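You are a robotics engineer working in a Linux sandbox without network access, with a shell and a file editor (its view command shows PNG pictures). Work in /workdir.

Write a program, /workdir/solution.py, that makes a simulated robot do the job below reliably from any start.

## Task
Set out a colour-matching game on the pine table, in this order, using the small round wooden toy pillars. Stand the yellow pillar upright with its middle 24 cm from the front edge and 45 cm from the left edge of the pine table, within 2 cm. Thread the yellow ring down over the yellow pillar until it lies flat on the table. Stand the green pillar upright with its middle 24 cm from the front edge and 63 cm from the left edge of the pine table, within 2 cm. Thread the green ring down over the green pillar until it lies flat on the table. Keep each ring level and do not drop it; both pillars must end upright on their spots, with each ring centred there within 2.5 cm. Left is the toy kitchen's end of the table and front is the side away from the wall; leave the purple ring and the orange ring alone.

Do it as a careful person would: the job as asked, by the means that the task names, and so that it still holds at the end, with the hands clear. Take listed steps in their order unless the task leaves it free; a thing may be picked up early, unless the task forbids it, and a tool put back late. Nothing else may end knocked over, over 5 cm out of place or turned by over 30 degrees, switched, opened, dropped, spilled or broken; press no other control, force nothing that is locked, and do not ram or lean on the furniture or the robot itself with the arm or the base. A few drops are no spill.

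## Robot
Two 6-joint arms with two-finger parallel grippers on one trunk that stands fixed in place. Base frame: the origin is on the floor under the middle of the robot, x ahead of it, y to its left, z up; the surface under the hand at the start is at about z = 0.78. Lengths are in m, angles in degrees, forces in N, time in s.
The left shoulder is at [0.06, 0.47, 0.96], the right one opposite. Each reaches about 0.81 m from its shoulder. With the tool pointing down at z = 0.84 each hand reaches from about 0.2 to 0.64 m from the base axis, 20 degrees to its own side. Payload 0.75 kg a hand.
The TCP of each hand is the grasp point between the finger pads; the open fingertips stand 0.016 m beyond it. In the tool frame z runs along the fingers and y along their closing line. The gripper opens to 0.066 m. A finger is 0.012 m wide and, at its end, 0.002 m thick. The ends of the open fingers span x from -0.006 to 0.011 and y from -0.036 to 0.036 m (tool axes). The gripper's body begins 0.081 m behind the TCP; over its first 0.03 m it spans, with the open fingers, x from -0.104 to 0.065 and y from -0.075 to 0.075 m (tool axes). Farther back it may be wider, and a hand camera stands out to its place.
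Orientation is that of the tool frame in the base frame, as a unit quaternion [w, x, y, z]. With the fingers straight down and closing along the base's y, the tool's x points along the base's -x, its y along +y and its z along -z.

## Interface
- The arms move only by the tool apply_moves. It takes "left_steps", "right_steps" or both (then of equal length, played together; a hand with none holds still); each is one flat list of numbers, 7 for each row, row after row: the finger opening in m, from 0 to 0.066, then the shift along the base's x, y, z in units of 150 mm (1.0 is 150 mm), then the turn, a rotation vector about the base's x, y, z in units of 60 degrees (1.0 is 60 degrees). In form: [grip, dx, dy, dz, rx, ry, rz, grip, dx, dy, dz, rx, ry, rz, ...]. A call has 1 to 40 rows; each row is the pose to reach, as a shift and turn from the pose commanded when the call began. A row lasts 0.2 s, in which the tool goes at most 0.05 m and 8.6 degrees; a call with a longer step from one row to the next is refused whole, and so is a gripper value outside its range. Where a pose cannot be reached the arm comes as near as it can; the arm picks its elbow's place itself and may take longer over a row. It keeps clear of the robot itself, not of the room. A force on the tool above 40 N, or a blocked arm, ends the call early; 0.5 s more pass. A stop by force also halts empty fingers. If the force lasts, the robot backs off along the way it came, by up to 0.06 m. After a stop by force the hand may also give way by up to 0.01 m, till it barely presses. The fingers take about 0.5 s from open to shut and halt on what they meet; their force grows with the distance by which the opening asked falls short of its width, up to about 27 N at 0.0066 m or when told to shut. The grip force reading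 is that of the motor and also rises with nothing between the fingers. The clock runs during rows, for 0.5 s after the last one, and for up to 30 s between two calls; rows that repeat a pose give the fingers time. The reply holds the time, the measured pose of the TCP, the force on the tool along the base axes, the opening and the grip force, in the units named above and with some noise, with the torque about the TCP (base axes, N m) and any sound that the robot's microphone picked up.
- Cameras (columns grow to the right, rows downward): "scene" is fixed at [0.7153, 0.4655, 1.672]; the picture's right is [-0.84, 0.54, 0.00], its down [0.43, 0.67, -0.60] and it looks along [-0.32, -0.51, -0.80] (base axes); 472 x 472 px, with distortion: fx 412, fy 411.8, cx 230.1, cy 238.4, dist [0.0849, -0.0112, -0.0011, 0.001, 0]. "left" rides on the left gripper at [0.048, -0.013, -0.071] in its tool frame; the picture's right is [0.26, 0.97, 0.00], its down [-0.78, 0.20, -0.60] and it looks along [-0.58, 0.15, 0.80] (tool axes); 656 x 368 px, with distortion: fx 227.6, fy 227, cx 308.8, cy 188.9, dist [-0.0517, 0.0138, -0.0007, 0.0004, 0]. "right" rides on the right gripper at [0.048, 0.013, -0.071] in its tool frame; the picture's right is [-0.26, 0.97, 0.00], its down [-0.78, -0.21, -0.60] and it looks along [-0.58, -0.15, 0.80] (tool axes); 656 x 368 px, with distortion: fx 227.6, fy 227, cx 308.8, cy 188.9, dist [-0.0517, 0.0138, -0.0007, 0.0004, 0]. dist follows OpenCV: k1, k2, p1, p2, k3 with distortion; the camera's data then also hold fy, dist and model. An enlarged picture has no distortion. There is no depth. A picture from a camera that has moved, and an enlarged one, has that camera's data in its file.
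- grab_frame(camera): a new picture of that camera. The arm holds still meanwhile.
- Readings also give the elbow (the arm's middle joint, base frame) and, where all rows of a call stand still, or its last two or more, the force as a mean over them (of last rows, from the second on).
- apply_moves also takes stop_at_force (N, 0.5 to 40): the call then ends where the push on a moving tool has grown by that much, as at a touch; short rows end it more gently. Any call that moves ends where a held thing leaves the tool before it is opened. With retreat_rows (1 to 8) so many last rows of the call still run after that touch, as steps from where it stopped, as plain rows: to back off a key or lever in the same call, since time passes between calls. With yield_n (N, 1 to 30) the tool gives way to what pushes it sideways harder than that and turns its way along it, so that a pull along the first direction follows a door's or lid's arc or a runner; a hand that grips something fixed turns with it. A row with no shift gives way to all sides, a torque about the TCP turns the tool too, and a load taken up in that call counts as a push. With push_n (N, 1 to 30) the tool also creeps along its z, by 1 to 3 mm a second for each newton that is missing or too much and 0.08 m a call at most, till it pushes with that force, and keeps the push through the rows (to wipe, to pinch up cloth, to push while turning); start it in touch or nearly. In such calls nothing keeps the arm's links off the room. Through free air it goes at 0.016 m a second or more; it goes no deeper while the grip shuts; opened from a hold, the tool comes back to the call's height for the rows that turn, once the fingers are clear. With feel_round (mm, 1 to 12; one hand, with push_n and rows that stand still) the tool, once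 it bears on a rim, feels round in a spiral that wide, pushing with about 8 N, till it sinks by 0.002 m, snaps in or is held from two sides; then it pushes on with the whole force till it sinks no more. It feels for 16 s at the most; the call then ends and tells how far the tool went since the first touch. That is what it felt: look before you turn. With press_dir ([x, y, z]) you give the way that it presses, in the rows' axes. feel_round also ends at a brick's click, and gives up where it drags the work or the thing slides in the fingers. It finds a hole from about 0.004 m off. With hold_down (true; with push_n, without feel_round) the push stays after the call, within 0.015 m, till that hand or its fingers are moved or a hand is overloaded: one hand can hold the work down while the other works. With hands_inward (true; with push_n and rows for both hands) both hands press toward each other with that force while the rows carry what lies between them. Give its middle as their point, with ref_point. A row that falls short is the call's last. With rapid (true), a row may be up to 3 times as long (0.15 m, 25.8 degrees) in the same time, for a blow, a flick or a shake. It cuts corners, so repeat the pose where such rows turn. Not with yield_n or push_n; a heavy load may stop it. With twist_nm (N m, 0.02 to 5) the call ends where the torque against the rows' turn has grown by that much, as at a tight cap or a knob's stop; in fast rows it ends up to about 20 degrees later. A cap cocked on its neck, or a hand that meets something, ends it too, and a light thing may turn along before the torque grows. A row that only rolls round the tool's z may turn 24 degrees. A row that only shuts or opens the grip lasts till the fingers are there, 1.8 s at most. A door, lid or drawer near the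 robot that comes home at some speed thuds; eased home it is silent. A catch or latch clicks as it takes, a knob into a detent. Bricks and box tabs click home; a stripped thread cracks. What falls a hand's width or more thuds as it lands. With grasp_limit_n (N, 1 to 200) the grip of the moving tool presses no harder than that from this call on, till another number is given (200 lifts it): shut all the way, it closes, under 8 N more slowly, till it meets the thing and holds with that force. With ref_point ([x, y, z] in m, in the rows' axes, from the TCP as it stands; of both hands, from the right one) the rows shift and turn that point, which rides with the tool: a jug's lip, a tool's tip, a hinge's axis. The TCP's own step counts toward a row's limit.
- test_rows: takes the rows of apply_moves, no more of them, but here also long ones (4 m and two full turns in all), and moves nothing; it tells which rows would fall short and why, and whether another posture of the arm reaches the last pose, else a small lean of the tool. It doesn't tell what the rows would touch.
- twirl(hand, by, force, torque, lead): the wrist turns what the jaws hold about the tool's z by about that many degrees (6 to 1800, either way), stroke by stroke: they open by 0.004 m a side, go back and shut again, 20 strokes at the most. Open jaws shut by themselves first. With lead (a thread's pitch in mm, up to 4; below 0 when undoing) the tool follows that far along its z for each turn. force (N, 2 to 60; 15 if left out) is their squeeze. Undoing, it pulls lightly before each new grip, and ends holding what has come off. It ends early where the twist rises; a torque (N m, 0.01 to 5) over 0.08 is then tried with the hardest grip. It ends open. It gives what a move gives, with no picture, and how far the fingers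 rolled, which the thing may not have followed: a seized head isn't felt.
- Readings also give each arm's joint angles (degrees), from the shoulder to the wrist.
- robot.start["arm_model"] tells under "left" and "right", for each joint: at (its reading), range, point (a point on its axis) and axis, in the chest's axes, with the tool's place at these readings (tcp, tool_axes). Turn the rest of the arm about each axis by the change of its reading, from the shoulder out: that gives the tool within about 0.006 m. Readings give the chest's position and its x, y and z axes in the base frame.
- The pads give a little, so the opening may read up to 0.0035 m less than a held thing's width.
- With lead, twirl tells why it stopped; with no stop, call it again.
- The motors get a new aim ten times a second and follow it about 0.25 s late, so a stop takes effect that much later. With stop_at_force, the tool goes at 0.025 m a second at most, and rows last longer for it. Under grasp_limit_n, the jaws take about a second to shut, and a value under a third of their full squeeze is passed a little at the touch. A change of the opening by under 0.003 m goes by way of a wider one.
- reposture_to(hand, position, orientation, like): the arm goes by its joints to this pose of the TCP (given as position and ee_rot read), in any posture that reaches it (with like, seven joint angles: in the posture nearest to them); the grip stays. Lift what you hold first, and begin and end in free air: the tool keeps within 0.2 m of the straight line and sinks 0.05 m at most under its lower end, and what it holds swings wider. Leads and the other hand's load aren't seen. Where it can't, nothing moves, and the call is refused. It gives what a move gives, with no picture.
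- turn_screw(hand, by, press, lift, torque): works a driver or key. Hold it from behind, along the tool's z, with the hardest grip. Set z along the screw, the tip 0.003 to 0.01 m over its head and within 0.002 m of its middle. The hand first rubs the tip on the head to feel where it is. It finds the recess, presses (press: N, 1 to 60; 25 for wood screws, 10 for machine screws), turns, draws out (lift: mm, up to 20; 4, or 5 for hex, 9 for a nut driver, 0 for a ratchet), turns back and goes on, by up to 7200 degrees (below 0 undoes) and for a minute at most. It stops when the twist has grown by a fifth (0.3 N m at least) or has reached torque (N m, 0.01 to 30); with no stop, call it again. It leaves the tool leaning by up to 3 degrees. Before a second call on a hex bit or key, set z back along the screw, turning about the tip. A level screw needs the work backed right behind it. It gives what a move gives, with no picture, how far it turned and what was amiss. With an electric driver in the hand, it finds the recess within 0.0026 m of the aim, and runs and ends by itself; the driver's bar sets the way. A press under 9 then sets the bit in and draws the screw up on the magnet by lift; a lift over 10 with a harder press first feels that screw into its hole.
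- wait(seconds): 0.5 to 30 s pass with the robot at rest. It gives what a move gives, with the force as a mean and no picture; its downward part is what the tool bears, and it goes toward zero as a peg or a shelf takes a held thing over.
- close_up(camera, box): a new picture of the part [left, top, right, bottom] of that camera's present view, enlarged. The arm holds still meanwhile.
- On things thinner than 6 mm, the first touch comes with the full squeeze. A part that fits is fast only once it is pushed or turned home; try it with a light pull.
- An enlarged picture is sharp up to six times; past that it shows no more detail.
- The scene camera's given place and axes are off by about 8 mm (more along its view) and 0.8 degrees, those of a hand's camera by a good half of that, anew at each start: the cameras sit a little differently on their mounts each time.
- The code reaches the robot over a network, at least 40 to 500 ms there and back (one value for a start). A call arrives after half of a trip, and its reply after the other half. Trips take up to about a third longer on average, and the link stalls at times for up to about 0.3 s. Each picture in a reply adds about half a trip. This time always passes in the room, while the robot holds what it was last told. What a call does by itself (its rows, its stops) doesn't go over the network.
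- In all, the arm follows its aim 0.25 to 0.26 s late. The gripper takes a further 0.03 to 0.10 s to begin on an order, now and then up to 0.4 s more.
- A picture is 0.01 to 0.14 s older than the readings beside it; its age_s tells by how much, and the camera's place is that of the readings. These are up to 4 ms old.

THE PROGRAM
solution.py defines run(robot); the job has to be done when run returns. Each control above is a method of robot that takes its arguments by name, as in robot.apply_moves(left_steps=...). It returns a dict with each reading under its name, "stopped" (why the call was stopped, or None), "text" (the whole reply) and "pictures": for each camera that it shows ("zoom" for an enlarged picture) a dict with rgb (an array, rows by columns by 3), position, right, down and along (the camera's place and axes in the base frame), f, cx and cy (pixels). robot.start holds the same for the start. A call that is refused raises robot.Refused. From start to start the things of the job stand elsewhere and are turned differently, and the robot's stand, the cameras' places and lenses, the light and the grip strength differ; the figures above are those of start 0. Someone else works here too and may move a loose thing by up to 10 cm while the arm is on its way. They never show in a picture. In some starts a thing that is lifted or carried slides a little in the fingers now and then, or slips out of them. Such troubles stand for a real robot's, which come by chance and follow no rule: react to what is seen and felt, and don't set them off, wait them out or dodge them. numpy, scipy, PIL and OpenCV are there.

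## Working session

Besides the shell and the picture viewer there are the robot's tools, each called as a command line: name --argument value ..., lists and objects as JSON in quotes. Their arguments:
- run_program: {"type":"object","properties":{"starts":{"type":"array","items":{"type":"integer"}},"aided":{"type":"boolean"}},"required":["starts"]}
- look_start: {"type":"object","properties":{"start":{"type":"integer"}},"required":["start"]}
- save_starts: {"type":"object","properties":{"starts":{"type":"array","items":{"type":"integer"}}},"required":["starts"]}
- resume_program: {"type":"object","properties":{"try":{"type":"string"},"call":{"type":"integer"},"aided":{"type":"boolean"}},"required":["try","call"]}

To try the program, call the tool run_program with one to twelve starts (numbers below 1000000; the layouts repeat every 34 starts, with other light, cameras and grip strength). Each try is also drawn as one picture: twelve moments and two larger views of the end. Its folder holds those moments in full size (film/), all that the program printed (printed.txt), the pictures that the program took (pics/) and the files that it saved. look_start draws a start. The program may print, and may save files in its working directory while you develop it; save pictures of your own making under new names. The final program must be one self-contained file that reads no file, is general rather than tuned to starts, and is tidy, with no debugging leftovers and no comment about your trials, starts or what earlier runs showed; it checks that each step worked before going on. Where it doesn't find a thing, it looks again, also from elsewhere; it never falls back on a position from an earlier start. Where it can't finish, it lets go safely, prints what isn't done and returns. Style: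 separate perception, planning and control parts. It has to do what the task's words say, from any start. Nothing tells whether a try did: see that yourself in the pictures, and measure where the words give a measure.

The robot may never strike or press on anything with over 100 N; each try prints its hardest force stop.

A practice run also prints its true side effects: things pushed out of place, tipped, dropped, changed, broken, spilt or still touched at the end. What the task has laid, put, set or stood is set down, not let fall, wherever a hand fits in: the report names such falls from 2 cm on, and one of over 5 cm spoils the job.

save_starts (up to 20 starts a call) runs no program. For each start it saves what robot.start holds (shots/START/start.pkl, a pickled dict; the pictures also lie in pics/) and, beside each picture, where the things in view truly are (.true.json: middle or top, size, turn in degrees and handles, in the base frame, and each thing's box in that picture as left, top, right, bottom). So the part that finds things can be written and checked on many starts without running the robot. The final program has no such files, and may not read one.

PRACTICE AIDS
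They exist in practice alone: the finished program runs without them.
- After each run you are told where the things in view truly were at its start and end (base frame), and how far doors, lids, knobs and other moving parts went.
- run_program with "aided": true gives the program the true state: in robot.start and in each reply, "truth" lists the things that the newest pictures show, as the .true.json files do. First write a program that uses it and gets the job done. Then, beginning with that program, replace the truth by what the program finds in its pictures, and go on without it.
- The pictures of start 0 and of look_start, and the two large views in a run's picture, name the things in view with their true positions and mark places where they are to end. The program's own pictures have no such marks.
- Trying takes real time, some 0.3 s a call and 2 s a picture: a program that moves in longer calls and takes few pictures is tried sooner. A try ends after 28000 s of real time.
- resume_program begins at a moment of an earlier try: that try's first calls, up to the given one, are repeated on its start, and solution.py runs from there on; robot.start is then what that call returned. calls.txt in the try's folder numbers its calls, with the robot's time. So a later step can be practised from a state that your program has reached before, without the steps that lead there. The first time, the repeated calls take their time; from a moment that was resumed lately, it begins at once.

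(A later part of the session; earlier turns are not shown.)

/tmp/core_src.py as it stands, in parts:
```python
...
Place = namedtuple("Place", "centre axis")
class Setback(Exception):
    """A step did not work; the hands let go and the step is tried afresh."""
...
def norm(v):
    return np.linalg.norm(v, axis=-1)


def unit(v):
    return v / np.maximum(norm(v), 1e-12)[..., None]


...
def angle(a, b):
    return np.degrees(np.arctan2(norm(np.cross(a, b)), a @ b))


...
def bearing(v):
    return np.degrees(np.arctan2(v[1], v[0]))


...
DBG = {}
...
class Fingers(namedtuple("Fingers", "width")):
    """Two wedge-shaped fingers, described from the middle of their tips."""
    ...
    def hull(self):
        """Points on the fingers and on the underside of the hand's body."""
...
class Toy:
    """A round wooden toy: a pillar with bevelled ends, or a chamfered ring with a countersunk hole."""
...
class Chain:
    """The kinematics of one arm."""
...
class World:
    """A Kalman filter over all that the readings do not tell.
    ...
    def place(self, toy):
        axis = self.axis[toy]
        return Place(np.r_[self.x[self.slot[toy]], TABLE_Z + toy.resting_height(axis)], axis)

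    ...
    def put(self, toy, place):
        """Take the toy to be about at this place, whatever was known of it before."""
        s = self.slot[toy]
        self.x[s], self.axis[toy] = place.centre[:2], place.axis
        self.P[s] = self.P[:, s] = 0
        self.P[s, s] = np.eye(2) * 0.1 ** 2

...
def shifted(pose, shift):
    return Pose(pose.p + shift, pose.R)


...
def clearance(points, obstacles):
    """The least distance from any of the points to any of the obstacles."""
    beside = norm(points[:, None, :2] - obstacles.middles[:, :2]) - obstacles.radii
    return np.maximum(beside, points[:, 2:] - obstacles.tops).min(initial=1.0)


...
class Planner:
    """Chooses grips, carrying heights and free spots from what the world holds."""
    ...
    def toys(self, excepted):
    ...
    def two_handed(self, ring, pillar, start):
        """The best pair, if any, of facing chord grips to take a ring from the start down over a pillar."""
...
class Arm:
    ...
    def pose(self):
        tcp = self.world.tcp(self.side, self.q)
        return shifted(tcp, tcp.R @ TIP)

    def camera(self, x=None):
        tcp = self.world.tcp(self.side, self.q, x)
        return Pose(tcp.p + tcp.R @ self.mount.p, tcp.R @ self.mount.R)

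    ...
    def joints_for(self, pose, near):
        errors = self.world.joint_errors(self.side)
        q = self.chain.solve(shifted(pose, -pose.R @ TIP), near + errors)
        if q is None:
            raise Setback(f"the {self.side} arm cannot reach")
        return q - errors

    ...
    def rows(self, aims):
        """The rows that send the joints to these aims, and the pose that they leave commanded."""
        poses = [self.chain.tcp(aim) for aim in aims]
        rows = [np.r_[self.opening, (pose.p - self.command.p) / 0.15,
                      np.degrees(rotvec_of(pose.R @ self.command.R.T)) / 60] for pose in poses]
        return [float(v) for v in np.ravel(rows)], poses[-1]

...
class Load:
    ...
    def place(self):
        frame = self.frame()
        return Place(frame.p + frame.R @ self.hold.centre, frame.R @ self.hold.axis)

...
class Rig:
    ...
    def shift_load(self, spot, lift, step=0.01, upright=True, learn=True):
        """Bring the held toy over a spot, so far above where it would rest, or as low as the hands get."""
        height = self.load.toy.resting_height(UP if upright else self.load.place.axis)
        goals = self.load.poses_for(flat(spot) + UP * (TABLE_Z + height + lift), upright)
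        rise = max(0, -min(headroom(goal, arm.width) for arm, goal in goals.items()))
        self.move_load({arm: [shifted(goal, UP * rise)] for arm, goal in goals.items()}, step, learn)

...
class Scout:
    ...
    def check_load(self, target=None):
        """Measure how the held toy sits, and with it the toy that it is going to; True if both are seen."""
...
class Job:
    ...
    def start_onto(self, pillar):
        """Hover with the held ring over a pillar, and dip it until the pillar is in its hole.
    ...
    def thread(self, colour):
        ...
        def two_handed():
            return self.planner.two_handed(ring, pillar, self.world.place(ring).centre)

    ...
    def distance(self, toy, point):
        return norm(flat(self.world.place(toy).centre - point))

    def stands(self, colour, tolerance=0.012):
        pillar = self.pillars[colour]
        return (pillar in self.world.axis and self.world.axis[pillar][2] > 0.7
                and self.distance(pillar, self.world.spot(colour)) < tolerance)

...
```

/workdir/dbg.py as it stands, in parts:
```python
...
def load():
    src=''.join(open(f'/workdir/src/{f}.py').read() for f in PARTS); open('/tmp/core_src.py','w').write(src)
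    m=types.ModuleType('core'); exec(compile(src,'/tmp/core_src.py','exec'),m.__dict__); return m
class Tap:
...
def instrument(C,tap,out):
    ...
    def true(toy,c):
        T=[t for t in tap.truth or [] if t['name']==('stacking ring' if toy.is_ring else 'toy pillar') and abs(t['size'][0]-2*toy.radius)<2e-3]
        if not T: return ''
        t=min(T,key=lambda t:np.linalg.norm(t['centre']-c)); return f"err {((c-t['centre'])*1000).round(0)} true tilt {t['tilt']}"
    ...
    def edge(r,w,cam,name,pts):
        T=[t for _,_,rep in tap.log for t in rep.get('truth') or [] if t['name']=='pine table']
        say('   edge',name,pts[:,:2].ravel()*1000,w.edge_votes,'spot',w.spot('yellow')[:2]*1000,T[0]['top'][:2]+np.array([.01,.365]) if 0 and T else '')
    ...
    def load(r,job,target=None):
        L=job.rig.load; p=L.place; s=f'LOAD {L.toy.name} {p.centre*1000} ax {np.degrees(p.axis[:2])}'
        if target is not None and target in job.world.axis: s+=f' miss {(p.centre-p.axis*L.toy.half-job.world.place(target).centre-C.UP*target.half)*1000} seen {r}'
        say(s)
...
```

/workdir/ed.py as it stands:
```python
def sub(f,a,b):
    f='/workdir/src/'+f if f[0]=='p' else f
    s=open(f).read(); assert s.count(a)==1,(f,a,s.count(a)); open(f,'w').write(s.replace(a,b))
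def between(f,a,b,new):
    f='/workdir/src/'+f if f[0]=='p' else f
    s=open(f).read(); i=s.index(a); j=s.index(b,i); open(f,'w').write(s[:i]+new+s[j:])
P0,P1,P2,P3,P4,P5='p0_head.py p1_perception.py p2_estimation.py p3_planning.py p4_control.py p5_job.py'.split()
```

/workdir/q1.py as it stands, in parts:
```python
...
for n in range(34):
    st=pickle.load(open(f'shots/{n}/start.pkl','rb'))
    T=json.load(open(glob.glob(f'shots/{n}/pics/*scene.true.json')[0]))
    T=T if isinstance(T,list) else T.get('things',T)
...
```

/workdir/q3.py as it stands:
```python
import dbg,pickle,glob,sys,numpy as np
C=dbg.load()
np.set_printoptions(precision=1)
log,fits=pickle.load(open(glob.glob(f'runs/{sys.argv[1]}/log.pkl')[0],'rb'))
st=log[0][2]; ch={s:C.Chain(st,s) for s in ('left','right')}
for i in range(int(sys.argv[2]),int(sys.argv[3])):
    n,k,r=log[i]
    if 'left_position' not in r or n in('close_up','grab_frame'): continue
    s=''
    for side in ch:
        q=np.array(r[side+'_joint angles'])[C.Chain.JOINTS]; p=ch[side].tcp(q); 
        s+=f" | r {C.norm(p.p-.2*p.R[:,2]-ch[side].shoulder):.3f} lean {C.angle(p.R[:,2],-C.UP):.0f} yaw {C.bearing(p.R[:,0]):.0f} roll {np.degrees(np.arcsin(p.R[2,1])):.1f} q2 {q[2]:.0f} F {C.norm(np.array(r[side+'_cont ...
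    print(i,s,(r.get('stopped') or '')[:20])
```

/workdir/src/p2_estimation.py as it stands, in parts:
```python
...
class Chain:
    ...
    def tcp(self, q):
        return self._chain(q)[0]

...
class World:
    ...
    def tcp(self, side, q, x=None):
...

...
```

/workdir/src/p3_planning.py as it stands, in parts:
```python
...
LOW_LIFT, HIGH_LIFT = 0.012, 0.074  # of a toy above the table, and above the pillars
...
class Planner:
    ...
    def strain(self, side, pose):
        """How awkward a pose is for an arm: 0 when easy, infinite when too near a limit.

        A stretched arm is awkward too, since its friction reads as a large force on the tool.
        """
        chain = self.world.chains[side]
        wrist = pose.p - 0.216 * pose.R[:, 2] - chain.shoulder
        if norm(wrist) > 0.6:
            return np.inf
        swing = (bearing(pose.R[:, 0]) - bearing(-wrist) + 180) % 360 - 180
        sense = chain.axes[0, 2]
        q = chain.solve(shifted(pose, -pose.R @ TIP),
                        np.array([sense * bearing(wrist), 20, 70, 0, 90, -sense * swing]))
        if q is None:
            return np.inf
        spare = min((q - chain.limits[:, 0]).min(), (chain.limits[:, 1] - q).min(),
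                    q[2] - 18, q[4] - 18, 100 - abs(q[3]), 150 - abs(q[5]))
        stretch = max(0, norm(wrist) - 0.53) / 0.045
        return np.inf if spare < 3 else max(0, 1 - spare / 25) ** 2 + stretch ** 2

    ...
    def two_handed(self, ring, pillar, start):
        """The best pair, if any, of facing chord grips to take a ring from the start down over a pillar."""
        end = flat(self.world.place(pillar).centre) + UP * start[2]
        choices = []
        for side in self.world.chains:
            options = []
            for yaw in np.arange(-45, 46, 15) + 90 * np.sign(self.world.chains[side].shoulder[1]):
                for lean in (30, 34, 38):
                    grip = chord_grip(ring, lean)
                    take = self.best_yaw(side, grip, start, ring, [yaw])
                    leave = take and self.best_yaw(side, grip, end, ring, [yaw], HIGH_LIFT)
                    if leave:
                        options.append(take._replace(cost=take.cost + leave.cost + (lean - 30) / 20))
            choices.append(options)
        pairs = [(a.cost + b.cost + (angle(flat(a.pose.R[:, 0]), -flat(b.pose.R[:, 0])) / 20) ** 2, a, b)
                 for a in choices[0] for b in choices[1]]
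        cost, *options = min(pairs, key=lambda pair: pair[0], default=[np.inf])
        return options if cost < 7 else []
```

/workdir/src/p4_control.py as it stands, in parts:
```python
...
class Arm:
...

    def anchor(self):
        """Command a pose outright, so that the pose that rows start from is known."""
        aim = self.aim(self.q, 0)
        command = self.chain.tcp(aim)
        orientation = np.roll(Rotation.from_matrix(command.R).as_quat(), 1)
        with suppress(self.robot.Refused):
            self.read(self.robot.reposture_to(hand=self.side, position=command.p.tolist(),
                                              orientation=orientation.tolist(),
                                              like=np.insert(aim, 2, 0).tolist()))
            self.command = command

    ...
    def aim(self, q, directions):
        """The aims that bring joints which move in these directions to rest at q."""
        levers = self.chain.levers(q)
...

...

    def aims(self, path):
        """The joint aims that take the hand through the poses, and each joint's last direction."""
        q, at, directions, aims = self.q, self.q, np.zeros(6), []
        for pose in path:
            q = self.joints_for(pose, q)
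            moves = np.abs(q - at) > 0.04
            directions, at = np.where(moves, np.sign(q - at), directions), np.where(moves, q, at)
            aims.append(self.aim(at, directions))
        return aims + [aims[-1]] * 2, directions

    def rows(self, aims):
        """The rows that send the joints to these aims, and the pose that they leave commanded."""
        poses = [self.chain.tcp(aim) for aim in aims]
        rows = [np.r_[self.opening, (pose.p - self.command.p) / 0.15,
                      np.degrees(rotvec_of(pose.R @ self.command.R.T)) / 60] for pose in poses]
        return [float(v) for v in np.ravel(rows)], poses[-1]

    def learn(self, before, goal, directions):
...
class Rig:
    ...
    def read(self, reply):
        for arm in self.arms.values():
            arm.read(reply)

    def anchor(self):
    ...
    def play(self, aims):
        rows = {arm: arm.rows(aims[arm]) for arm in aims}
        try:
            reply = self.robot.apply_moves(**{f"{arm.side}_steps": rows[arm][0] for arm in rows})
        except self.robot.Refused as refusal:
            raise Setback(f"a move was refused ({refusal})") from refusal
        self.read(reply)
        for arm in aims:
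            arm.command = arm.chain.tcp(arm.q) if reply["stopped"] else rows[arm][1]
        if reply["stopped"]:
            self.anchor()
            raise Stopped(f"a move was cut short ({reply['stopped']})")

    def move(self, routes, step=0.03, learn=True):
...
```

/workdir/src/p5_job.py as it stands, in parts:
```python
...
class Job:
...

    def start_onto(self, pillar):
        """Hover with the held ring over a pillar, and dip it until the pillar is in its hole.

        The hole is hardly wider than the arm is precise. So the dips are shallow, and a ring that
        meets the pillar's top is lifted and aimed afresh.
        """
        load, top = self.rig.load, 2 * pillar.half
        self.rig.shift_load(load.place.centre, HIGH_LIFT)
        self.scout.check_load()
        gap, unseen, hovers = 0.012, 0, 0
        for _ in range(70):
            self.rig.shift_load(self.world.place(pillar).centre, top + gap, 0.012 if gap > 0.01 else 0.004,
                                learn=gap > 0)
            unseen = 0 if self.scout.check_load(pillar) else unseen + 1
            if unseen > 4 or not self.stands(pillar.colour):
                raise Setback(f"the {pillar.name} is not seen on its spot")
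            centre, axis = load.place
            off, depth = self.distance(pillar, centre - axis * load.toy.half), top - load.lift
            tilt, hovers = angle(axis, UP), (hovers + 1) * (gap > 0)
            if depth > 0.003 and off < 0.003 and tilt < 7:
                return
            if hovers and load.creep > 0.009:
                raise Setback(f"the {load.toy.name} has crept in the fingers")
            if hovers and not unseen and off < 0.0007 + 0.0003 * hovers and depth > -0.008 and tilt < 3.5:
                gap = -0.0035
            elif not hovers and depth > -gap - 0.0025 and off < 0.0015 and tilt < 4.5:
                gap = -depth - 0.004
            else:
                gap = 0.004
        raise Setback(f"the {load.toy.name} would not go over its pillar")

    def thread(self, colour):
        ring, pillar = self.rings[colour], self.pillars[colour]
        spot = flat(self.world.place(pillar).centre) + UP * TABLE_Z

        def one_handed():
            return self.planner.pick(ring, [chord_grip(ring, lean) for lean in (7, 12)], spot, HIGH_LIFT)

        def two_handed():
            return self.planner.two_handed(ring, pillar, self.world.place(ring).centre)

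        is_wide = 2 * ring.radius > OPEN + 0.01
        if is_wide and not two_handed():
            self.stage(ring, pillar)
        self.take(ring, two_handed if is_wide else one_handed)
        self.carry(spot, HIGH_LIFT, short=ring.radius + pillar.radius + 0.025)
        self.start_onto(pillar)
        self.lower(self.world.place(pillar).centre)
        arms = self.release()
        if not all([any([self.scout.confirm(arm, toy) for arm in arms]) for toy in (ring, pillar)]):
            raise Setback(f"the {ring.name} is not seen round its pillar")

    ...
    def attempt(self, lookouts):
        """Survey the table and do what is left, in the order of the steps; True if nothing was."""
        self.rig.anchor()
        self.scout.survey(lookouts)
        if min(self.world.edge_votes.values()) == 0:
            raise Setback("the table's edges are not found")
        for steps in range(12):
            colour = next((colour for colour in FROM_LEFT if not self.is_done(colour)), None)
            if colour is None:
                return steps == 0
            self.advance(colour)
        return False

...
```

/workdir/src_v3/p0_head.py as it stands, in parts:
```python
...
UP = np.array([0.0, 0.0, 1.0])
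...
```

View /workdir/view/m.png

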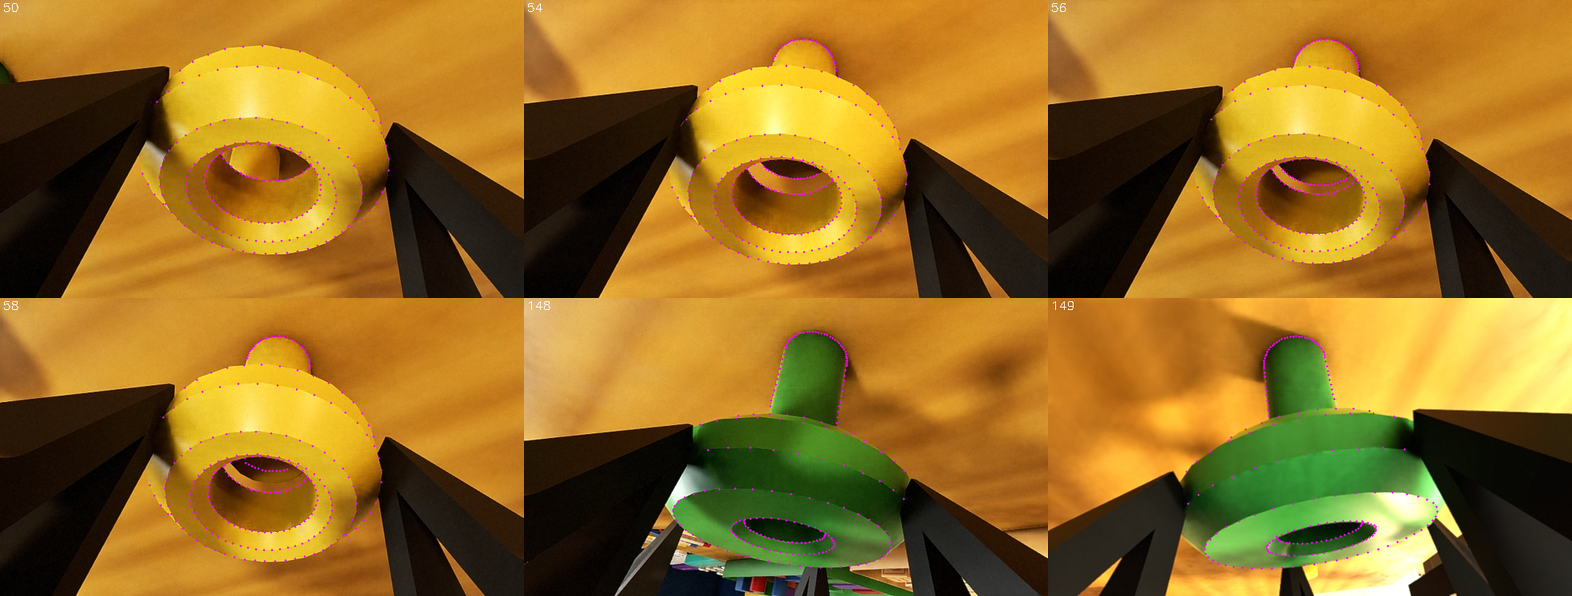

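```bash
cd /workdir; python3 - <<'EOF'
import pickle,numpy as np
log,fits=pickle.load(open('runs/032_start16/log.pkl','rb'))
for i in (174,177,178,179):
    n,k,r=log[i]; print(i,n,{a:(np.round(np.reshape(b,(-1,7))*[1e3,150,150,150,60,60,60],1).tolist() if 'steps' in a else b) for a,b in k.items()}); print(r['text'][:900] if i in(177,178) else [r[x] for x in ('left_position','right_position','left_contact_force','right_contact_force')])
EOF
sed -n 176,184p runs/032_start16/calls.txt | cut -c1-300; python3 q3.py 032_start16 120 182
```

```text
174 apply_moves {'left_steps': [[66.0, 0.7, 0.5, -4.0, 0.1, 0.3, -0.0], [66.0, 1.0, 0.8, -6.6, 0.1, 0.1, -0.0], [66.0, 1.0, 0.9, -9.1, -0.0, 0.1, 0.2], [66.0, 1.1, 1.1, -11.6, -0.0, -0.0, 0.2], [66.0, 1.1, 1.2, -14.1, -0.1, -0.0, 0.2], [66.0, 1.1, 1.2, -14.1, -0.1, -0.0, 0.2], [66.0, 1.1, 1.2, -14.1, -0.1, -0.0, 0.2]], 'right_steps': [[66.0, 1.7, 0.3, -1.2, 0.5, -0.2, -0.3], [66.0, 1.8, 1.3, -3.9, 0.6, -0.2, -0.3], [66.0, -0.3, 0.5, -9.3, 0.4, 0.1, -0.3], [66.0, -0.2, 0.7, -12.5, 0.4, 0.0, -0.2], [66.0, -0.1, 1.0, -15.8, 0.3, -0.1, -0.1], [66.0, -0.1, 1.0, -15.8, 0.3, -0.1, -0.1], [66.0, -0.1, 1.0, -15.8, 0.3, -0.1, -0.1]]}
[[0.4537, -0.0816, 0.813], [0.4879, -0.1519, 0.8071], [2.5, -2.7, 5.4], [8.6, -5.6, 4.7]]
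177 apply_moves {'left_steps': [[66.0, 4.0, -3.8, 5.9, -1.1, -0.5, -0.2], [66.0, 4.3, -3.6, 2.9, -1.1, -0.2, 0.1], [66.0, 4.7, -3.5, -0.0, -1.1, -0.0, 0.1], [66.0, 4.7, -3.5, -0.0, -1.1, -0.0, 0.1], [66.0, 4.7, -3.5, -0.0, -1.1, -0.0, 0.1]], 'right_steps': [[66.0, 4.0, -2.6, 0.2, -0.1, -0.2, -0.1], [66.0, 2.6, -0.0, -2.3, -0.2, -0.0, 0.2], [66.0, 3.1, -0.0, -4.7, -0.4, 0.1, 0.2], [66.0, 3.1, -0.0, -4.7, -0.4, 0.1, 0.2], [66.0, 3.1, -0.0, -4.7, -0.4, 0.1, 0.2]]}
time_s: 231.1
left_position: [0.4555, -0.0827, 0.807]
left_ee_rot: [0.258, 0.507, 0.813, -0.121]
left_contact_force: [10.2, -13.9, 0.2]
left_mean force: [-22.69, 31.78, 5.02]
left_torque: [0.39, 0.21, -0.04]
left_width: 0.066
left_grasp_force: 0.0
left_joint angles: [53.9, 58.0, 0.0, 50.4, 2.8, 38.6, -11.7]
left_elbow: [0.2279, 0.2391, 1.069]
right_position: [0.4902, -0.1531, 0.803]
right_ee_rot: [-0.136, 0.768, -0.591, -0.205]
right_contact_force: [5.3, 0.8, -0.7]
right_mean force: [-13.67, -16.64, 4.9]
right_torque: [0.06, 0.24, 0.04]
right_width: 0.066
right_grasp_force: 0.9
right_joint angles: [26.2, 45.1, 0.0, 75.1, 32.9, 60.4, -95.5]
right_elbow: [0.288, -0.3578, 1.1302]
left joints allow a turn about the tool's z of: [160.0, -180.0]
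right joints allow a turn about the tool's z of: [270.0, -80.0]
chest position: [0.0001, 0.0002, 0.96]
chest axes: [[1.0, 0.0, 0.0], [0.0, 1.0, 0.0], 
178 reposture_to {'hand': 'left', 'position': [0.4592486796224309, -0.09380325884435892, 0.842353920410376], 'orientation': [0.2865559320052632, 0.5031357687247352, 0.8040957622526796, -0.13479651772077308], 'like': [54.17475053174102, 55.693020553400785, 0.0, 49.329432354039014, 2.9387709639623676, 38.17044559446224, -11.637357096743354]}
time_s: 232.1
left_position: [0.456, -0.0835, 0.8081]
left_ee_rot: [0.261, 0.507, 0.812, -0.122]
left_contact_force: [-10.6, 16.1, -3.6]
left_torque: [-0.15, -0.3, -0.05]
left_width: 0.066
left_grasp_force: 0.0
left_joint angles: [53.9, 58.0, 0.0, 50.2, 2.7, 38.5, -11.7]
left_elbow: [0.2279, 0.2391, 1.069]
right_position: [0.4905, -0.154, 0.8031]
right_ee_rot: [-0.136, 0.768, -0.592, -0.205]
right_contact_force: [5.8, 0.9, -0.1]
right_torque: [0.04, 0.21, 0.03]
right_width: 0.066
right_grasp_force: 0.2
right_joint angles: [26.1, 45.1, 0.0, 75.1, 32.9, 60.4, -95.5]
right_elbow: [0.2891, -0.358, 1.13]
chest position: [0.0001, 0.0002, 0.96]
chest axes: [[1.0, 0.0, 0.0], [0.0, 1.0, 0.0], [0.0, 0.0, 1.0]]
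stops so far: 1, the hardest at 40 N
179 apply_moves {'left_steps': [[66.0, 0.3, 0.7, -1.5, 0.1, -0.0, -0.0], [66.0, 0.3, 0.7, -1.5, 0.1, -0.0, -0.0], [66.0, 0.3, 0.7, -1.5, 0.1, -0.0, -0.0]], 'right_steps': [[66.0, -1.6, 11.8, 16.6, 1.4, -1.2, 0.9], [66.0, -1.6, 11.8, 16.6, 1.4, -1.2, 0.9], [66.0, -1.6, 11.8, 16.6, 1.4, -1.2, 0.9]]}
[[0.4563, -0.0837, 0.8088], [0.4906, -0.1538, 0.8035], [-10.2, 15.8, -3.0], [16.3, 1.1, -6.4]]
176 229.0 s close_up
177 231.1 s apply_moves
178 232.1 s reposture_to
179 233.7 s apply_moves
180 235.3 s apply_moves
181 236.7 s apply_moves
182 238.3 s apply_moves
183 240.1 s apply_moves
184 240.5 s close_up
122  | r 0.525 lean 32 yaw 115 roll 2.5 q2 71 F 23 | r 0.435 lean 29 yaw -76 roll 2.2 q2 100 F 14 
123  | r 0.525 lean 33 yaw 115 roll 2.7 q2 71 F 20 | r 0.435 lean 29 yaw -76 roll 2.5 q2 99 F 10 
124  | r 0.524 lean 33 yaw 115 roll 2.5 q2 71 F 5 | r 0.435 lean 29 yaw -76 roll 2.5 q2 99 F 11 
125  | r 0.525 lean 33 yaw 116 roll 2.4 q2 71 F 16 | r 0.437 lean 29 yaw -77 roll 2.4 q2 99 F 12 
128  | r 0.525 lean 33 yaw 115 roll 2.4 q2 71 F 21 | r 0.437 lean 29 yaw -77 roll 2.8 q2 99 F 19 
129  | r 0.534 lean 33 yaw 116 roll 2.8 q2 68 F 15 | r 0.446 lean 29 yaw -77 roll 2.4 q2 96 F 12 
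132  | r 0.575 lean 33 yaw 117 roll 3.1 q2 48 F 40 | r 0.522 lean 29 yaw -77 roll 2.4 q2 72 F 22 
135  | r 0.574 lean 33 yaw 116 roll 3.3 q2 48 F 8 | r 0.521 lean 28 yaw -77 roll 2.7 q2 73 F 10 
138  | r 0.575 lean 33 yaw 116 roll 3.6 q2 48 F 9 | r 0.520 lean 28 yaw -77 roll 2.3 q2 73 F 25 
141  | r 0.576 lean 33 yaw 116 roll 2.8 q2 47 F 39 | r 0.523 lean 29 yaw -77 roll 2.7 q2 72 F 20 
144  | r 0.574 lean 33 yaw 116 roll 3.2 q2 49 F 21 | r 0.520 lean 29 yaw -76 roll 2.2 q2 73 F 13 
147  | r 0.574 lean 33 yaw 116 roll 3.2 q2 48 F 12 | r 0.522 lean 29 yaw -77 roll 2.4 q2 72 F 11 
150  | r 0.574 lean 33 yaw 116 roll 3.6 q2 48 F 32 | r 0.520 lean 28 yaw -76 roll 1.6 q2 73 F 24 
153  | r 0.576 lean 33 yaw 116 roll 3.5 q2 47 F 32 | r 0.521 lean 28 yaw -77 roll 2.3 q2 73 F 21 
156  | r 0.575 lean 33 yaw 116 roll 3.0 q2 48 F 22 | r 0.521 lean 28 yaw -77 roll 2.5 q2 72 F 21 
159  | r 0.575 lean 33 yaw 115 roll 3.9 q2 48 F 26 | r 0.519 lean 29 yaw -76 roll 1.7 q2 73 F 24 
162  | r 0.575 lean 33 yaw 115 roll 3.8 q2 48 F 12 | r 0.519 lean 29 yaw -76 roll 1.8 q2 73 F 22 
165  | r 0.573 lean 33 yaw 115 roll 3.8 q2 49 F 5 | r 0.519 lean 28 yaw -76 roll 2.2 q2 73 F 12 
168  | r 0.572 lean 33 yaw 116 roll 3.4 q2 50 F 6 | r 0.516 lean 29 yaw -77 roll 2.4 q2 74 F 10 
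171  | r 0.572 lean 32 yaw 115 roll 3.7 q2 50 F 17 | r 0.514 lean 29 yaw -76 roll 2.2 q2 75 F 11 
174  | r 0.569 lean 33 yaw 115 roll 3.8 q2 51 F 7 | r 0.512 lean 29 yaw -76 roll 1.7 q2 76 F 11 
177  | r 0.571 lean 33 yaw 115 roll 3.7 q2 50 F 17 | r 0.514 lean 28 yaw -76 roll 1.9 q2 75 F 5 stopped in row 5 (le
178  | r 0.571 lean 33 yaw 115 roll 3.8 q2 50 F 20 | r 0.514 lean 28 yaw -76 roll 1.9 q2 75 F 6 
179  | r 0.571 lean 33 yaw 115 roll 3.7 q2 50 F 19 | r 0.514 lean 29 yaw -76 roll 1.8 q2 75 F 18 
180  | r 0.569 lean 32 yaw 115 roll 3.3 q2 51 F 4 | r 0.515 lean 29 yaw -75 roll 1.4 q2 75 F 15 
181  | r 0.570 lean 32 yaw 115 roll 3.6 q2 51 F 4 | r 0.515 lean 29 yaw -75 roll 1.4 q2 75 F 7 
```

```bash
cd /workdir; for s in 5 14 16 24 12 2; do a=$(grep '== start_onto green' runs/032_start$s/trace.txt | tail -1 | tr -d '[' | cut -d' ' -f1); b=$(grep '== release' runs/032_start$s/trace.txt | tail -1| tr -d '[' | cut -d' ' -f1); echo "s$s"; python3 q3.py 032_start$s $((a+3)) $b | sed -n 2p;  python3 q3.py 032_start$s $a $b | awk '{printf "%s/%s ", $14,$27}'; echo; grep "^\[$((a+7)) .*move" runs/032_start$s/trace.txt | cut -c1-160; done
```

```text
s5
141  | r 0.570 lean 34 yaw 114 roll 4.0 q2 51 F 6 | r 0.515 lean 30 yaw -76 roll 0.5 q2 75 F 22 
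26/12 11/11 36/21 6/22 7/9 28/19 27/22 16/9 7/10 10/12 5/20 
[141 t162] move l [462.4 -85.7 856.6] e [ 1.4  0.9 -1.3] r 0.8 w 65.9 F [3 1 5] | r [ 491.2 -154.3  855. ] e [ 0.7  1.  -0.4] r 0.5 w 65.9 F [-17 -15   0]
s14
147  | r 0.569 lean 35 yaw 121 roll 0.5 q2 51 F 6 | r 0.515 lean 32 yaw -79 roll 2.5 q2 75 F 10 
26/18 10/14 34/25 6/10 14/16 11/12 35/13 29/13 10/7 8/10 29/13 10/11 7/13 11/12 9/14 15/17 15/8 5/10 5/11 12/11 31/18 
[147 t163] move l [464.9 -85.1 858. ] e [ 1.7  0.2 -3.1] r 0.7 w 65.9 F [1 4 5] | r [ 492.3 -151.5  855.5] e [0.5 0.6 2. ] r 0.4 w 65.9 F [ 6 -4  6]
s16
135  | r 0.574 lean 33 yaw 116 roll 3.3 q2 48 F 8 | r 0.521 lean 28 yaw -77 roll 2.7 q2 73 F 10 
21/19 15/12 40/22 8/10 9/25 39/20 21/13 12/11 32/24 32/21 22/21 26/24 12/22 5/12 6/10 17/11 7/11 17/5 20/6 19/18 
[135 t189] move l [464.1 -72.5 855.9] e [ 1.5 -1.  -1.1] r 0.7 w 66.0 F [-3  6  5] | r [ 493.5 -142.   854.8] e [ 1.7 -0.6  0.1] r 0.8 w 66.0 F [ 5 -7  5]
s24
113  | r 0.572 lean 34 yaw 124 roll -2.6 q2 50 F 8 | r 0.524 lean 29 yaw -75 roll 2.3 q2 72 F 9 
33/15 17/12 39/23 8/9 5/23 7/10 6/9 7/9 6/8 
[113 t128] move l [471.6 -77.6 855.1] e [ 2.8 -1.1  1.5] r 0.8 w 65.9 F [3 1 7] | r [ 499.7 -147.3  852.8] e [ 2.  -0.7  0.4] r 0.6 w 65.9 F [ 6 -6  4]
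s12
181  | r 0.547 lean 29 yaw 120 roll -0.8 q2 62 F 13 | r 0.541 lean 31 yaw -74 roll 0.5 q2 65 F 8 
26/20 12/13 32/27 13/8 29/10 14/11 30/12 20/7 33/26 7/24 13/27 6/22 29/28 14/23 7/11 28/27 25/19 7/11 6/11 6/9 20/24 
[181 t212] move l [464.6 -34.2 857.4] e [ 0.9 -0.7 -2. ] r 0.6 w 66.0 F [-6 11  3] | r [ 494.3 -103.4  855.5] e [ 0.5 -0.3 -0. ] r 1.0 w 66.0 F [ 3 -7  4]
s2
138  | r 0.544 lean 34 yaw 95 roll -2.5 q2 64 F 7 | r 0.532 lean 32 yaw -93 roll 0.6 q2 68 F 8 
17/21 12/11 30/30 7/8 14/23 13/12 11/12 12/11 9/19 14/20 29/6 11/12 12/13 12/9 12/14 12/11 13/9 9/23 12/10 8/14 7/11 
[138 t186] move l [479.1  26.7 855.7] e [ 1.5 -1.3  0.2] r 0.7 w 66.0 F [3 4 5] | r [479.6 -46.5 855.5] e [ 2.5 -0.7  1.6] r 0.6 w 66.0 F [ 2 -6  5]
```

```bash
cd /workdir; cat > x.py <<'EOF'
from ed import *
sub(P3,"stretch = max(0, norm(wrist) - 0.53) / 0.045","stretch = max(0, norm(wrist) - 0.5) / 0.06")
sub(P3,"+ stretch ** 2","+ stretch ** 4")
sub(P3,"np.arange(-45, 46, 15) + 90","np.arange(-45, 46, 7.5) + 90")
sub(P3,"return options if cost < 7 else []","DBG['cost'] = cost\n        return options if cost < 8 else []")
EOF
python3 x.py; cat > q4.py <<'EOF'
import dbg,pickle,glob,numpy as np,json,time
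C=dbg.load()
np.set_printoptions(precision=3)
ring=C.Toy('green','ring',.0487,.026); pil=C.Toy('green','pillar',.01475,.06); yr=C.Toy('yellow','ring',.0348,.026); yp=C.Toy('yellow','pillar',.01475,.06)
for n in (4,5,14,16,24,0,12,2,6,7,19,21,26):
    st=pickle.load(open(f'shots/{n}/start.pkl','rb'))
    T=json.load(open(glob.glob(f'shots/{n}/pics/*scene.true.json')[0])); T=T if isinstance(T,list) else T.get('things',T)
    tx,ty,_=[t for t in T if t['name']=='pine table'][0]['top']; g=[np.array(t['centre']) for t in T if t['name']=='stacking ring' and t['size'][0]>.09 and t['centre'][0]<.6][0]
    w=C.World({s:C.Chain(st,s) for s in ('left','right')},[ring,pil,yr,yp]); P=C.Planner(w); gx,gy=tx+.013,ty+.18
    w.put(pil,C.Place(np.array([gx,gy,0]),C.UP)); w.put(yr,C.Place(np.array([gx,gy+.18,0]),C.UP)); w.put(yp,C.Place(np.array([gx,gy+.18,0]),C.UP))
    s=f'{n} goal {gx:.2f} {gy:.3f}'
    for start in (g,np.array([gx-.0885,gy,.793])):
        t=time.time(); O=P.two_handed(ring,pil,start); s+=f"  || {C.DBG['cost']:.1f} t{time.time()-t:.1f}"
        for o in O:
            wr=lambda p:C.norm(p.p-.216*p.R[:,2]-w.chains[o.side].shoulder); e=C.shifted(o.pose,np.array([gx,gy,.793])-start)
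            s+=f' | {C.bearing(o.pose.R[:,0]):.0f} {C.angle(o.pose.R[:,2],-C.UP):.0f} r{wr(o.pose):.3f} {wr(C.shifted(e,C.UP*.065)):.3f} room {C.clearance(e.p+C.Fingers(.066).hull()@e.R.T,P.toys(ring))*1000:.0f}'
    print(s)
EOF
python3 q4.py
```

```text
4 goal 0.48 -0.115  || 5.9 t0.8 | 135 38 r0.488 0.550 room 30 | -68 30 r0.339 0.533 room 38  || 6.2 t0.7 | 120 34 r0.507 0.561 room 19 | -75 30 r0.428 0.514 room 38
5 goal 0.48 -0.115  || inf t0.5  || 6.2 t0.4 | 120 34 r0.507 0.561 room 19 | -75 30 r0.428 0.513 room 38
14 goal 0.48 -0.115  || 5.9 t0.5 | 128 38 r0.536 0.547 room 22 | -68 30 r0.383 0.533 room 38  || 6.2 t0.5 | 120 34 r0.507 0.561 room 19 | -75 30 r0.428 0.513 room 38
16 goal 0.48 -0.115  || inf t0.3  || 6.2 t0.5 | 120 34 r0.507 0.561 room 19 | -75 30 r0.428 0.513 room 38
24 goal 0.48 -0.115  || 5.6 t0.5 | 128 38 r0.509 0.547 room 22 | -68 30 r0.334 0.533 room 38  || 6.2 t0.4 | 120 34 r0.507 0.561 room 19 | -75 30 r0.428 0.514 room 38
0 goal 0.48 -0.065  || 3.2 t0.5 | 112 30 r0.488 0.542 room 24 | -82 30 r0.398 0.517 room 38  || 3.2 t0.4 | 112 30 r0.480 0.542 room 24 | -82 30 r0.436 0.517 room 38
12 goal 0.48 -0.065  || 8.4 t0.4  || 3.2 t0.5 | 112 30 r0.480 0.542 room 24 | -82 30 r0.436 0.517 room 38
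2 goal 0.48 -0.015  || 12.0 t0.3  || 2.5 t0.4 | 98 30 r0.458 0.529 room 17 | -90 30 r0.451 0.526 room 38
6 goal 0.43 -0.015  || 3.3 t0.4 | 112 30 r0.506 0.472 room 24 | -75 30 r0.406 0.521 room 38  || 2.3 t0.5 | 90 30 r0.437 0.506 room 18 | -82 30 r0.429 0.503 room 38
7 goal 0.43 -0.065  || inf t0.4  || 2.6 t0.5 | 98 30 r0.465 0.527 room 17 | -82 30 r0.396 0.475 room 38
19 goal 0.43 -0.115  || 16.4 t0.4  || 3.3 t0.5 | 112 30 r0.497 0.549 room 24 | -75 30 r0.385 0.469 room 38
21 goal 0.43 -0.115  || 14.6 t0.5  || 3.4 t0.5 | 112 30 r0.497 0.549 room 24 | -75 30 r0.385 0.469 room 38
26 goal 0.48 -0.065  || 3.6 t0.5 | 112 30 r0.472 0.542 room 24 | -75 30 r0.399 0.535 room 38  || 3.2 t0.5 | 112 30 r0.480 0.542 room 24 | -82 30 r0.436 0.517 room 38
```

```bash
cd /workdir; cat > q5.py <<'EOF'
import pickle,numpy as np,sys
log,fits=pickle.load(open(f'runs/{sys.argv[1]}/log.pkl','rb'))
for i in range(int(sys.argv[2]),int(sys.argv[3])):
    n,k,r=log[i]
    if 'left_position' not in r or n in ('close_up','grab_frame'): continue
    print(i,n,end=' ')
    for s in ('left','right'):
        if s+'_steps' in k: R=np.reshape(k[s+'_steps'],(-1,7)); print('|',len(R),np.round(R[-1,1:4]*150,1),end=' ')
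        print(np.round(np.array(r[s+'_position'])*1000,1),end=' ')
    print(r['stopped'] or '')
EOF
python3 q5.py 031_start4 149 170; python3 q5.py 032_start16 171 184
```

```text
149 apply_moves | 5 [ 3.3 -4.3 28.8] [ 263.1 -102.5  815.7] | 5 [ 4.6  3.5 21.7] [ 296.3 -177.1  818.1] 
152 apply_moves | 15 [110.6  19.2 -30.9] [373.7 -88.5 814.9] | 15 [108.7  13.9 -11.6] [ 407.7 -163.2  817.9] 
153 apply_moves | 9 [ 1.  -2.2 90.3] [376.6 -89.7 873.5] | 9 [ 2.1 -0.3 83.3] [ 410.2 -164.9  882. ] 
156 apply_moves | 10 [ 85.4  16.3 -35.8] [465.1 -75.8 865.3] | 10 [ 83.6  14.9 -20.7] [ 498.9 -151.9  877.7] stopped in row 10 (left hand): the force on the tool passed its limit at 40 N (the readings are from after the stop); the commanded pose is now the measured one
157 apply_moves | 3 [ 1.2 -8.7 28.7] [467.5 -77.9 871.1] | 3 [-1.3 11.1 19.8] [ 500.9 -153.2  879.8] 
160 apply_moves | 6 [-6.2  0.1 11.4] [463.7 -80.6 888.6] | 6 [-10.4   1.5 -24. ] [ 495.2 -151.4  870.5] 
163 apply_moves | 10 [  0.3   4.7 -39.8] [463.1 -75.  866.1] | 10 [4.8 3.  7.2] [ 499.  -149.4  883.7] 
166 apply_moves | 7 [-2.8 -3.1 32.2] [462.8 -74.7 868.2] | 7 [-2.6  0.5 15.3] [ 498.8 -149.3  882.8] 
169 apply_moves | 6 [-2.2 -0.3 -2.5] [458.8 -78.3 876.9] | 6 [ -5.7  -2.5 -31. ] [ 494.7 -150.9  870.9] 
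171 apply_moves | 7 [ -1.9  -1.8 -16.8] [453.9 -81.6 824.6] | 7 [ -1.8   1.9 -18.7] [ 488.2 -152.5  824.1] 
174 apply_moves | 7 [  1.1   1.2 -14.1] [453.7 -81.6 813. ] | 7 [ -0.1   1.  -15.8] [ 487.9 -151.9  807.1] 
177 apply_moves | 5 [ 4.7 -3.5 -0. ] [455.5 -82.7 807. ] | 5 [ 3.1 -0.  -4.7] [ 490.2 -153.1  803. ] stopped in row 5 (left hand): the force on the tool passed its limit at 40 N (the readings are from after the stop); the commanded pose is now the measured one
178 reposture_to [456.  -83.5 808.1] [ 490.5 -154.   803.1] 
179 apply_moves | 3 [ 0.3  0.7 -1.5] [456.3 -83.7 808.8] | 3 [-1.6 11.8 16.6] [ 490.6 -153.8  803.5] 
180 apply_moves | 4 [ -3.7   8.5 -26.9] [455.9 -78.9 802.5] | 4 [ -2.9   4.4 -12.2] [ 490.1 -148.1  806.3] 
181 apply_moves | 3 [ 3.9  1.3 12.8] [456.1 -77.3 802. ] | 3 [ 8.2 -8.3 13.4] [ 490.1 -147.6  806.4] 
182 apply_moves | 4 [-7.5 19.8 43.7] [445.3 -58.8 835.8] | 4 [  4.9 -20.5  38.1] [ 496.3 -162.9  845. ] 
183 apply_moves | 5 [-16.7  29.3  45.1] [433.5 -32.2 884.8] | 5 [  8.5 -18.9  45. ] [ 503.6 -183.   888.7] 
```

```bash
cd /workdir; cat > x.py <<'EOF'
from ed import *
sub(P3,"(lean - 30) / 20","(lean - 30) / 50")
between(P4,"    def aims(self, path):","    def rows(self, aims):",'''    def aims(self, path):
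        """The joint aims that take the hand through the poses, and each joint's last direction.

        The first aims only take up the dead bands, so that all joints then start together.
        """
        q, stations, directions = self.q, [self.q], [np.zeros(6)]
        for pose in path:
            q = self.joints_for(pose, q)
            moves = np.abs(q - stations[-1]) > 0.04
            directions.append(np.where(moves, np.sign(q - stations[-1]), directions[-1]))
            stations.append(np.where(moves, q, stations[-1]))
        for i in reversed(range(len(path))):
            directions[i] = np.where(directions[i], directions[i], directions[i + 1])
        aims = [self.aim(*step) for step in zip(stations, directions)]
        return aims[:1] + aims + aims[-1:] * 2, directions[-1]

''')
sub(P4,'''    def anchor(self):
        """Command a pose outright''','''    def halted(self):
        """After a stop the robot commands the pose that the joints have sagged from."""
        lead, band = self.aim(self.q, 0) - self.q, self.aim(self.q, 1) - self.aim(self.q, 0)
        self.command = self.chain.tcp(self.q + lead - np.clip(lead, -band, band))
        self.anchor()

    def anchor(self):
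        """Command a pose outright''')
sub(P4,"""        for arm in aims:
            arm.command = arm.chain.tcp(arm.q) if reply["stopped"] else rows[arm][1]
        if reply["stopped"]:
            self.anchor()
""","""        for arm in aims:
            arm.command = rows[arm][1]
        if reply["stopped"]:
            for arm in self.arms.values():
                arm.halted()
""")
sub(P4,"""    def anchor(self):
        for arm in self.arms.values():
            arm.anchor()

""","")
sub(P5,"""        self.rig.anchor()
""","""        for arm in self.arms.values():
            arm.anchor()
""")
between(P5,"    def start_onto(self, pillar):","    def thread(self",'''    def start_onto(self, pillar):
        """Hover with the held ring over a pillar, and dip it until the pillar is in its hole.

        The hole is hardly wider than the arm is precise. So the dips are shallow, and a ring that
        meets the pillar's top is lifted and aimed afresh. Where it met the top also tells by how
        much the cameras misjudge the distance along their line of sight.
        """
        load, top = self.rig.load, 2 * pillar.half
        self.rig.shift_load(load.place.centre, HIGH_LIFT)
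        self.scout.check_load()
        gap, unseen, hovers, misjudged = 0.012, 0, 0, np.zeros(3)
        for _ in range(70):
            self.rig.shift_load(self.world.place(pillar).centre + misjudged, top + gap + misjudged[2],
                                0.012 if gap > 0.01 else 0.003, learn=gap > 0)
            unseen = 0 if self.scout.check_load(pillar) else unseen + 1
            if unseen > 4 or not self.stands(pillar.colour):
                raise Setback(f"the {pillar.name} is not seen on its spot")
            centre, axis = load.place
            off = self.distance(pillar, centre - axis * load.toy.half - misjudged)
            depth, tilt = top - load.lift + misjudged[2], angle(axis, UP)
            if depth > 0.005 and off < 0.003 and tilt < 9:
                return
            hovers = hovers + 1 if gap > 0 else 0
            if hovers:
                if load.creep > 0.009:
                    raise Setback(f"the {load.toy.name} has crept in the fingers")
                is_aimed = not unseen and off < 0.0006 + 0.0003 * hovers and depth > -0.008 and tilt < 3.5
                gap = -0.0035 if is_aimed else 0.004
            elif depth > -gap - 0.0025:
                gap = -depth - 0.005 if off < 0.002 and tilt < 9 else 0.004
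            else:
                sight = sum(unit(centre - arm.camera().p) for arm in load.arms)
                misjudged += 0.7 * np.clip(depth - 0.0005, -0.002, 0.002) * sight / -sight[2]
                gap = 0.004
        raise Setback(f"the {load.toy.name} would not go over its pillar")

''')
EOF
python3 x.py; python3 q4.py | head -6
```

```text
4 goal 0.48 -0.115  || 5.7 t0.7 | 135 38 r0.488 0.550 room 30 | -68 30 r0.339 0.533 room 38  || 6.0 t0.7 | 120 34 r0.507 0.561 room 19 | -75 30 r0.428 0.514 room 38
5 goal 0.48 -0.115  || inf t0.5  || 6.0 t0.7 | 120 34 r0.507 0.561 room 19 | -75 30 r0.428 0.513 room 38
14 goal 0.48 -0.115  || 5.6 t0.8 | 128 38 r0.536 0.547 room 22 | -68 30 r0.383 0.533 room 38  || 6.1 t0.7 | 120 34 r0.507 0.561 room 19 | -75 30 r0.428 0.513 room 38
16 goal 0.48 -0.115  || inf t0.5  || 6.1 t0.7 | 120 34 r0.507 0.561 room 19 | -75 30 r0.428 0.513 room 38
24 goal 0.48 -0.115  || 5.4 t0.8 | 128 38 r0.509 0.547 room 22 | -68 30 r0.334 0.533 room 38  || 6.1 t0.7 | 120 34 r0.507 0.561 room 19 | -75 30 r0.428 0.514 room 38
0 goal 0.48 -0.065  || 3.2 t0.7 | 112 30 r0.488 0.542 room 24 | -82 30 r0.398 0.517 room 38  || 3.2 t0.7 | 112 30 r0.480 0.542 room 24 | -82 30 r0.436 0.517 room 38
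```

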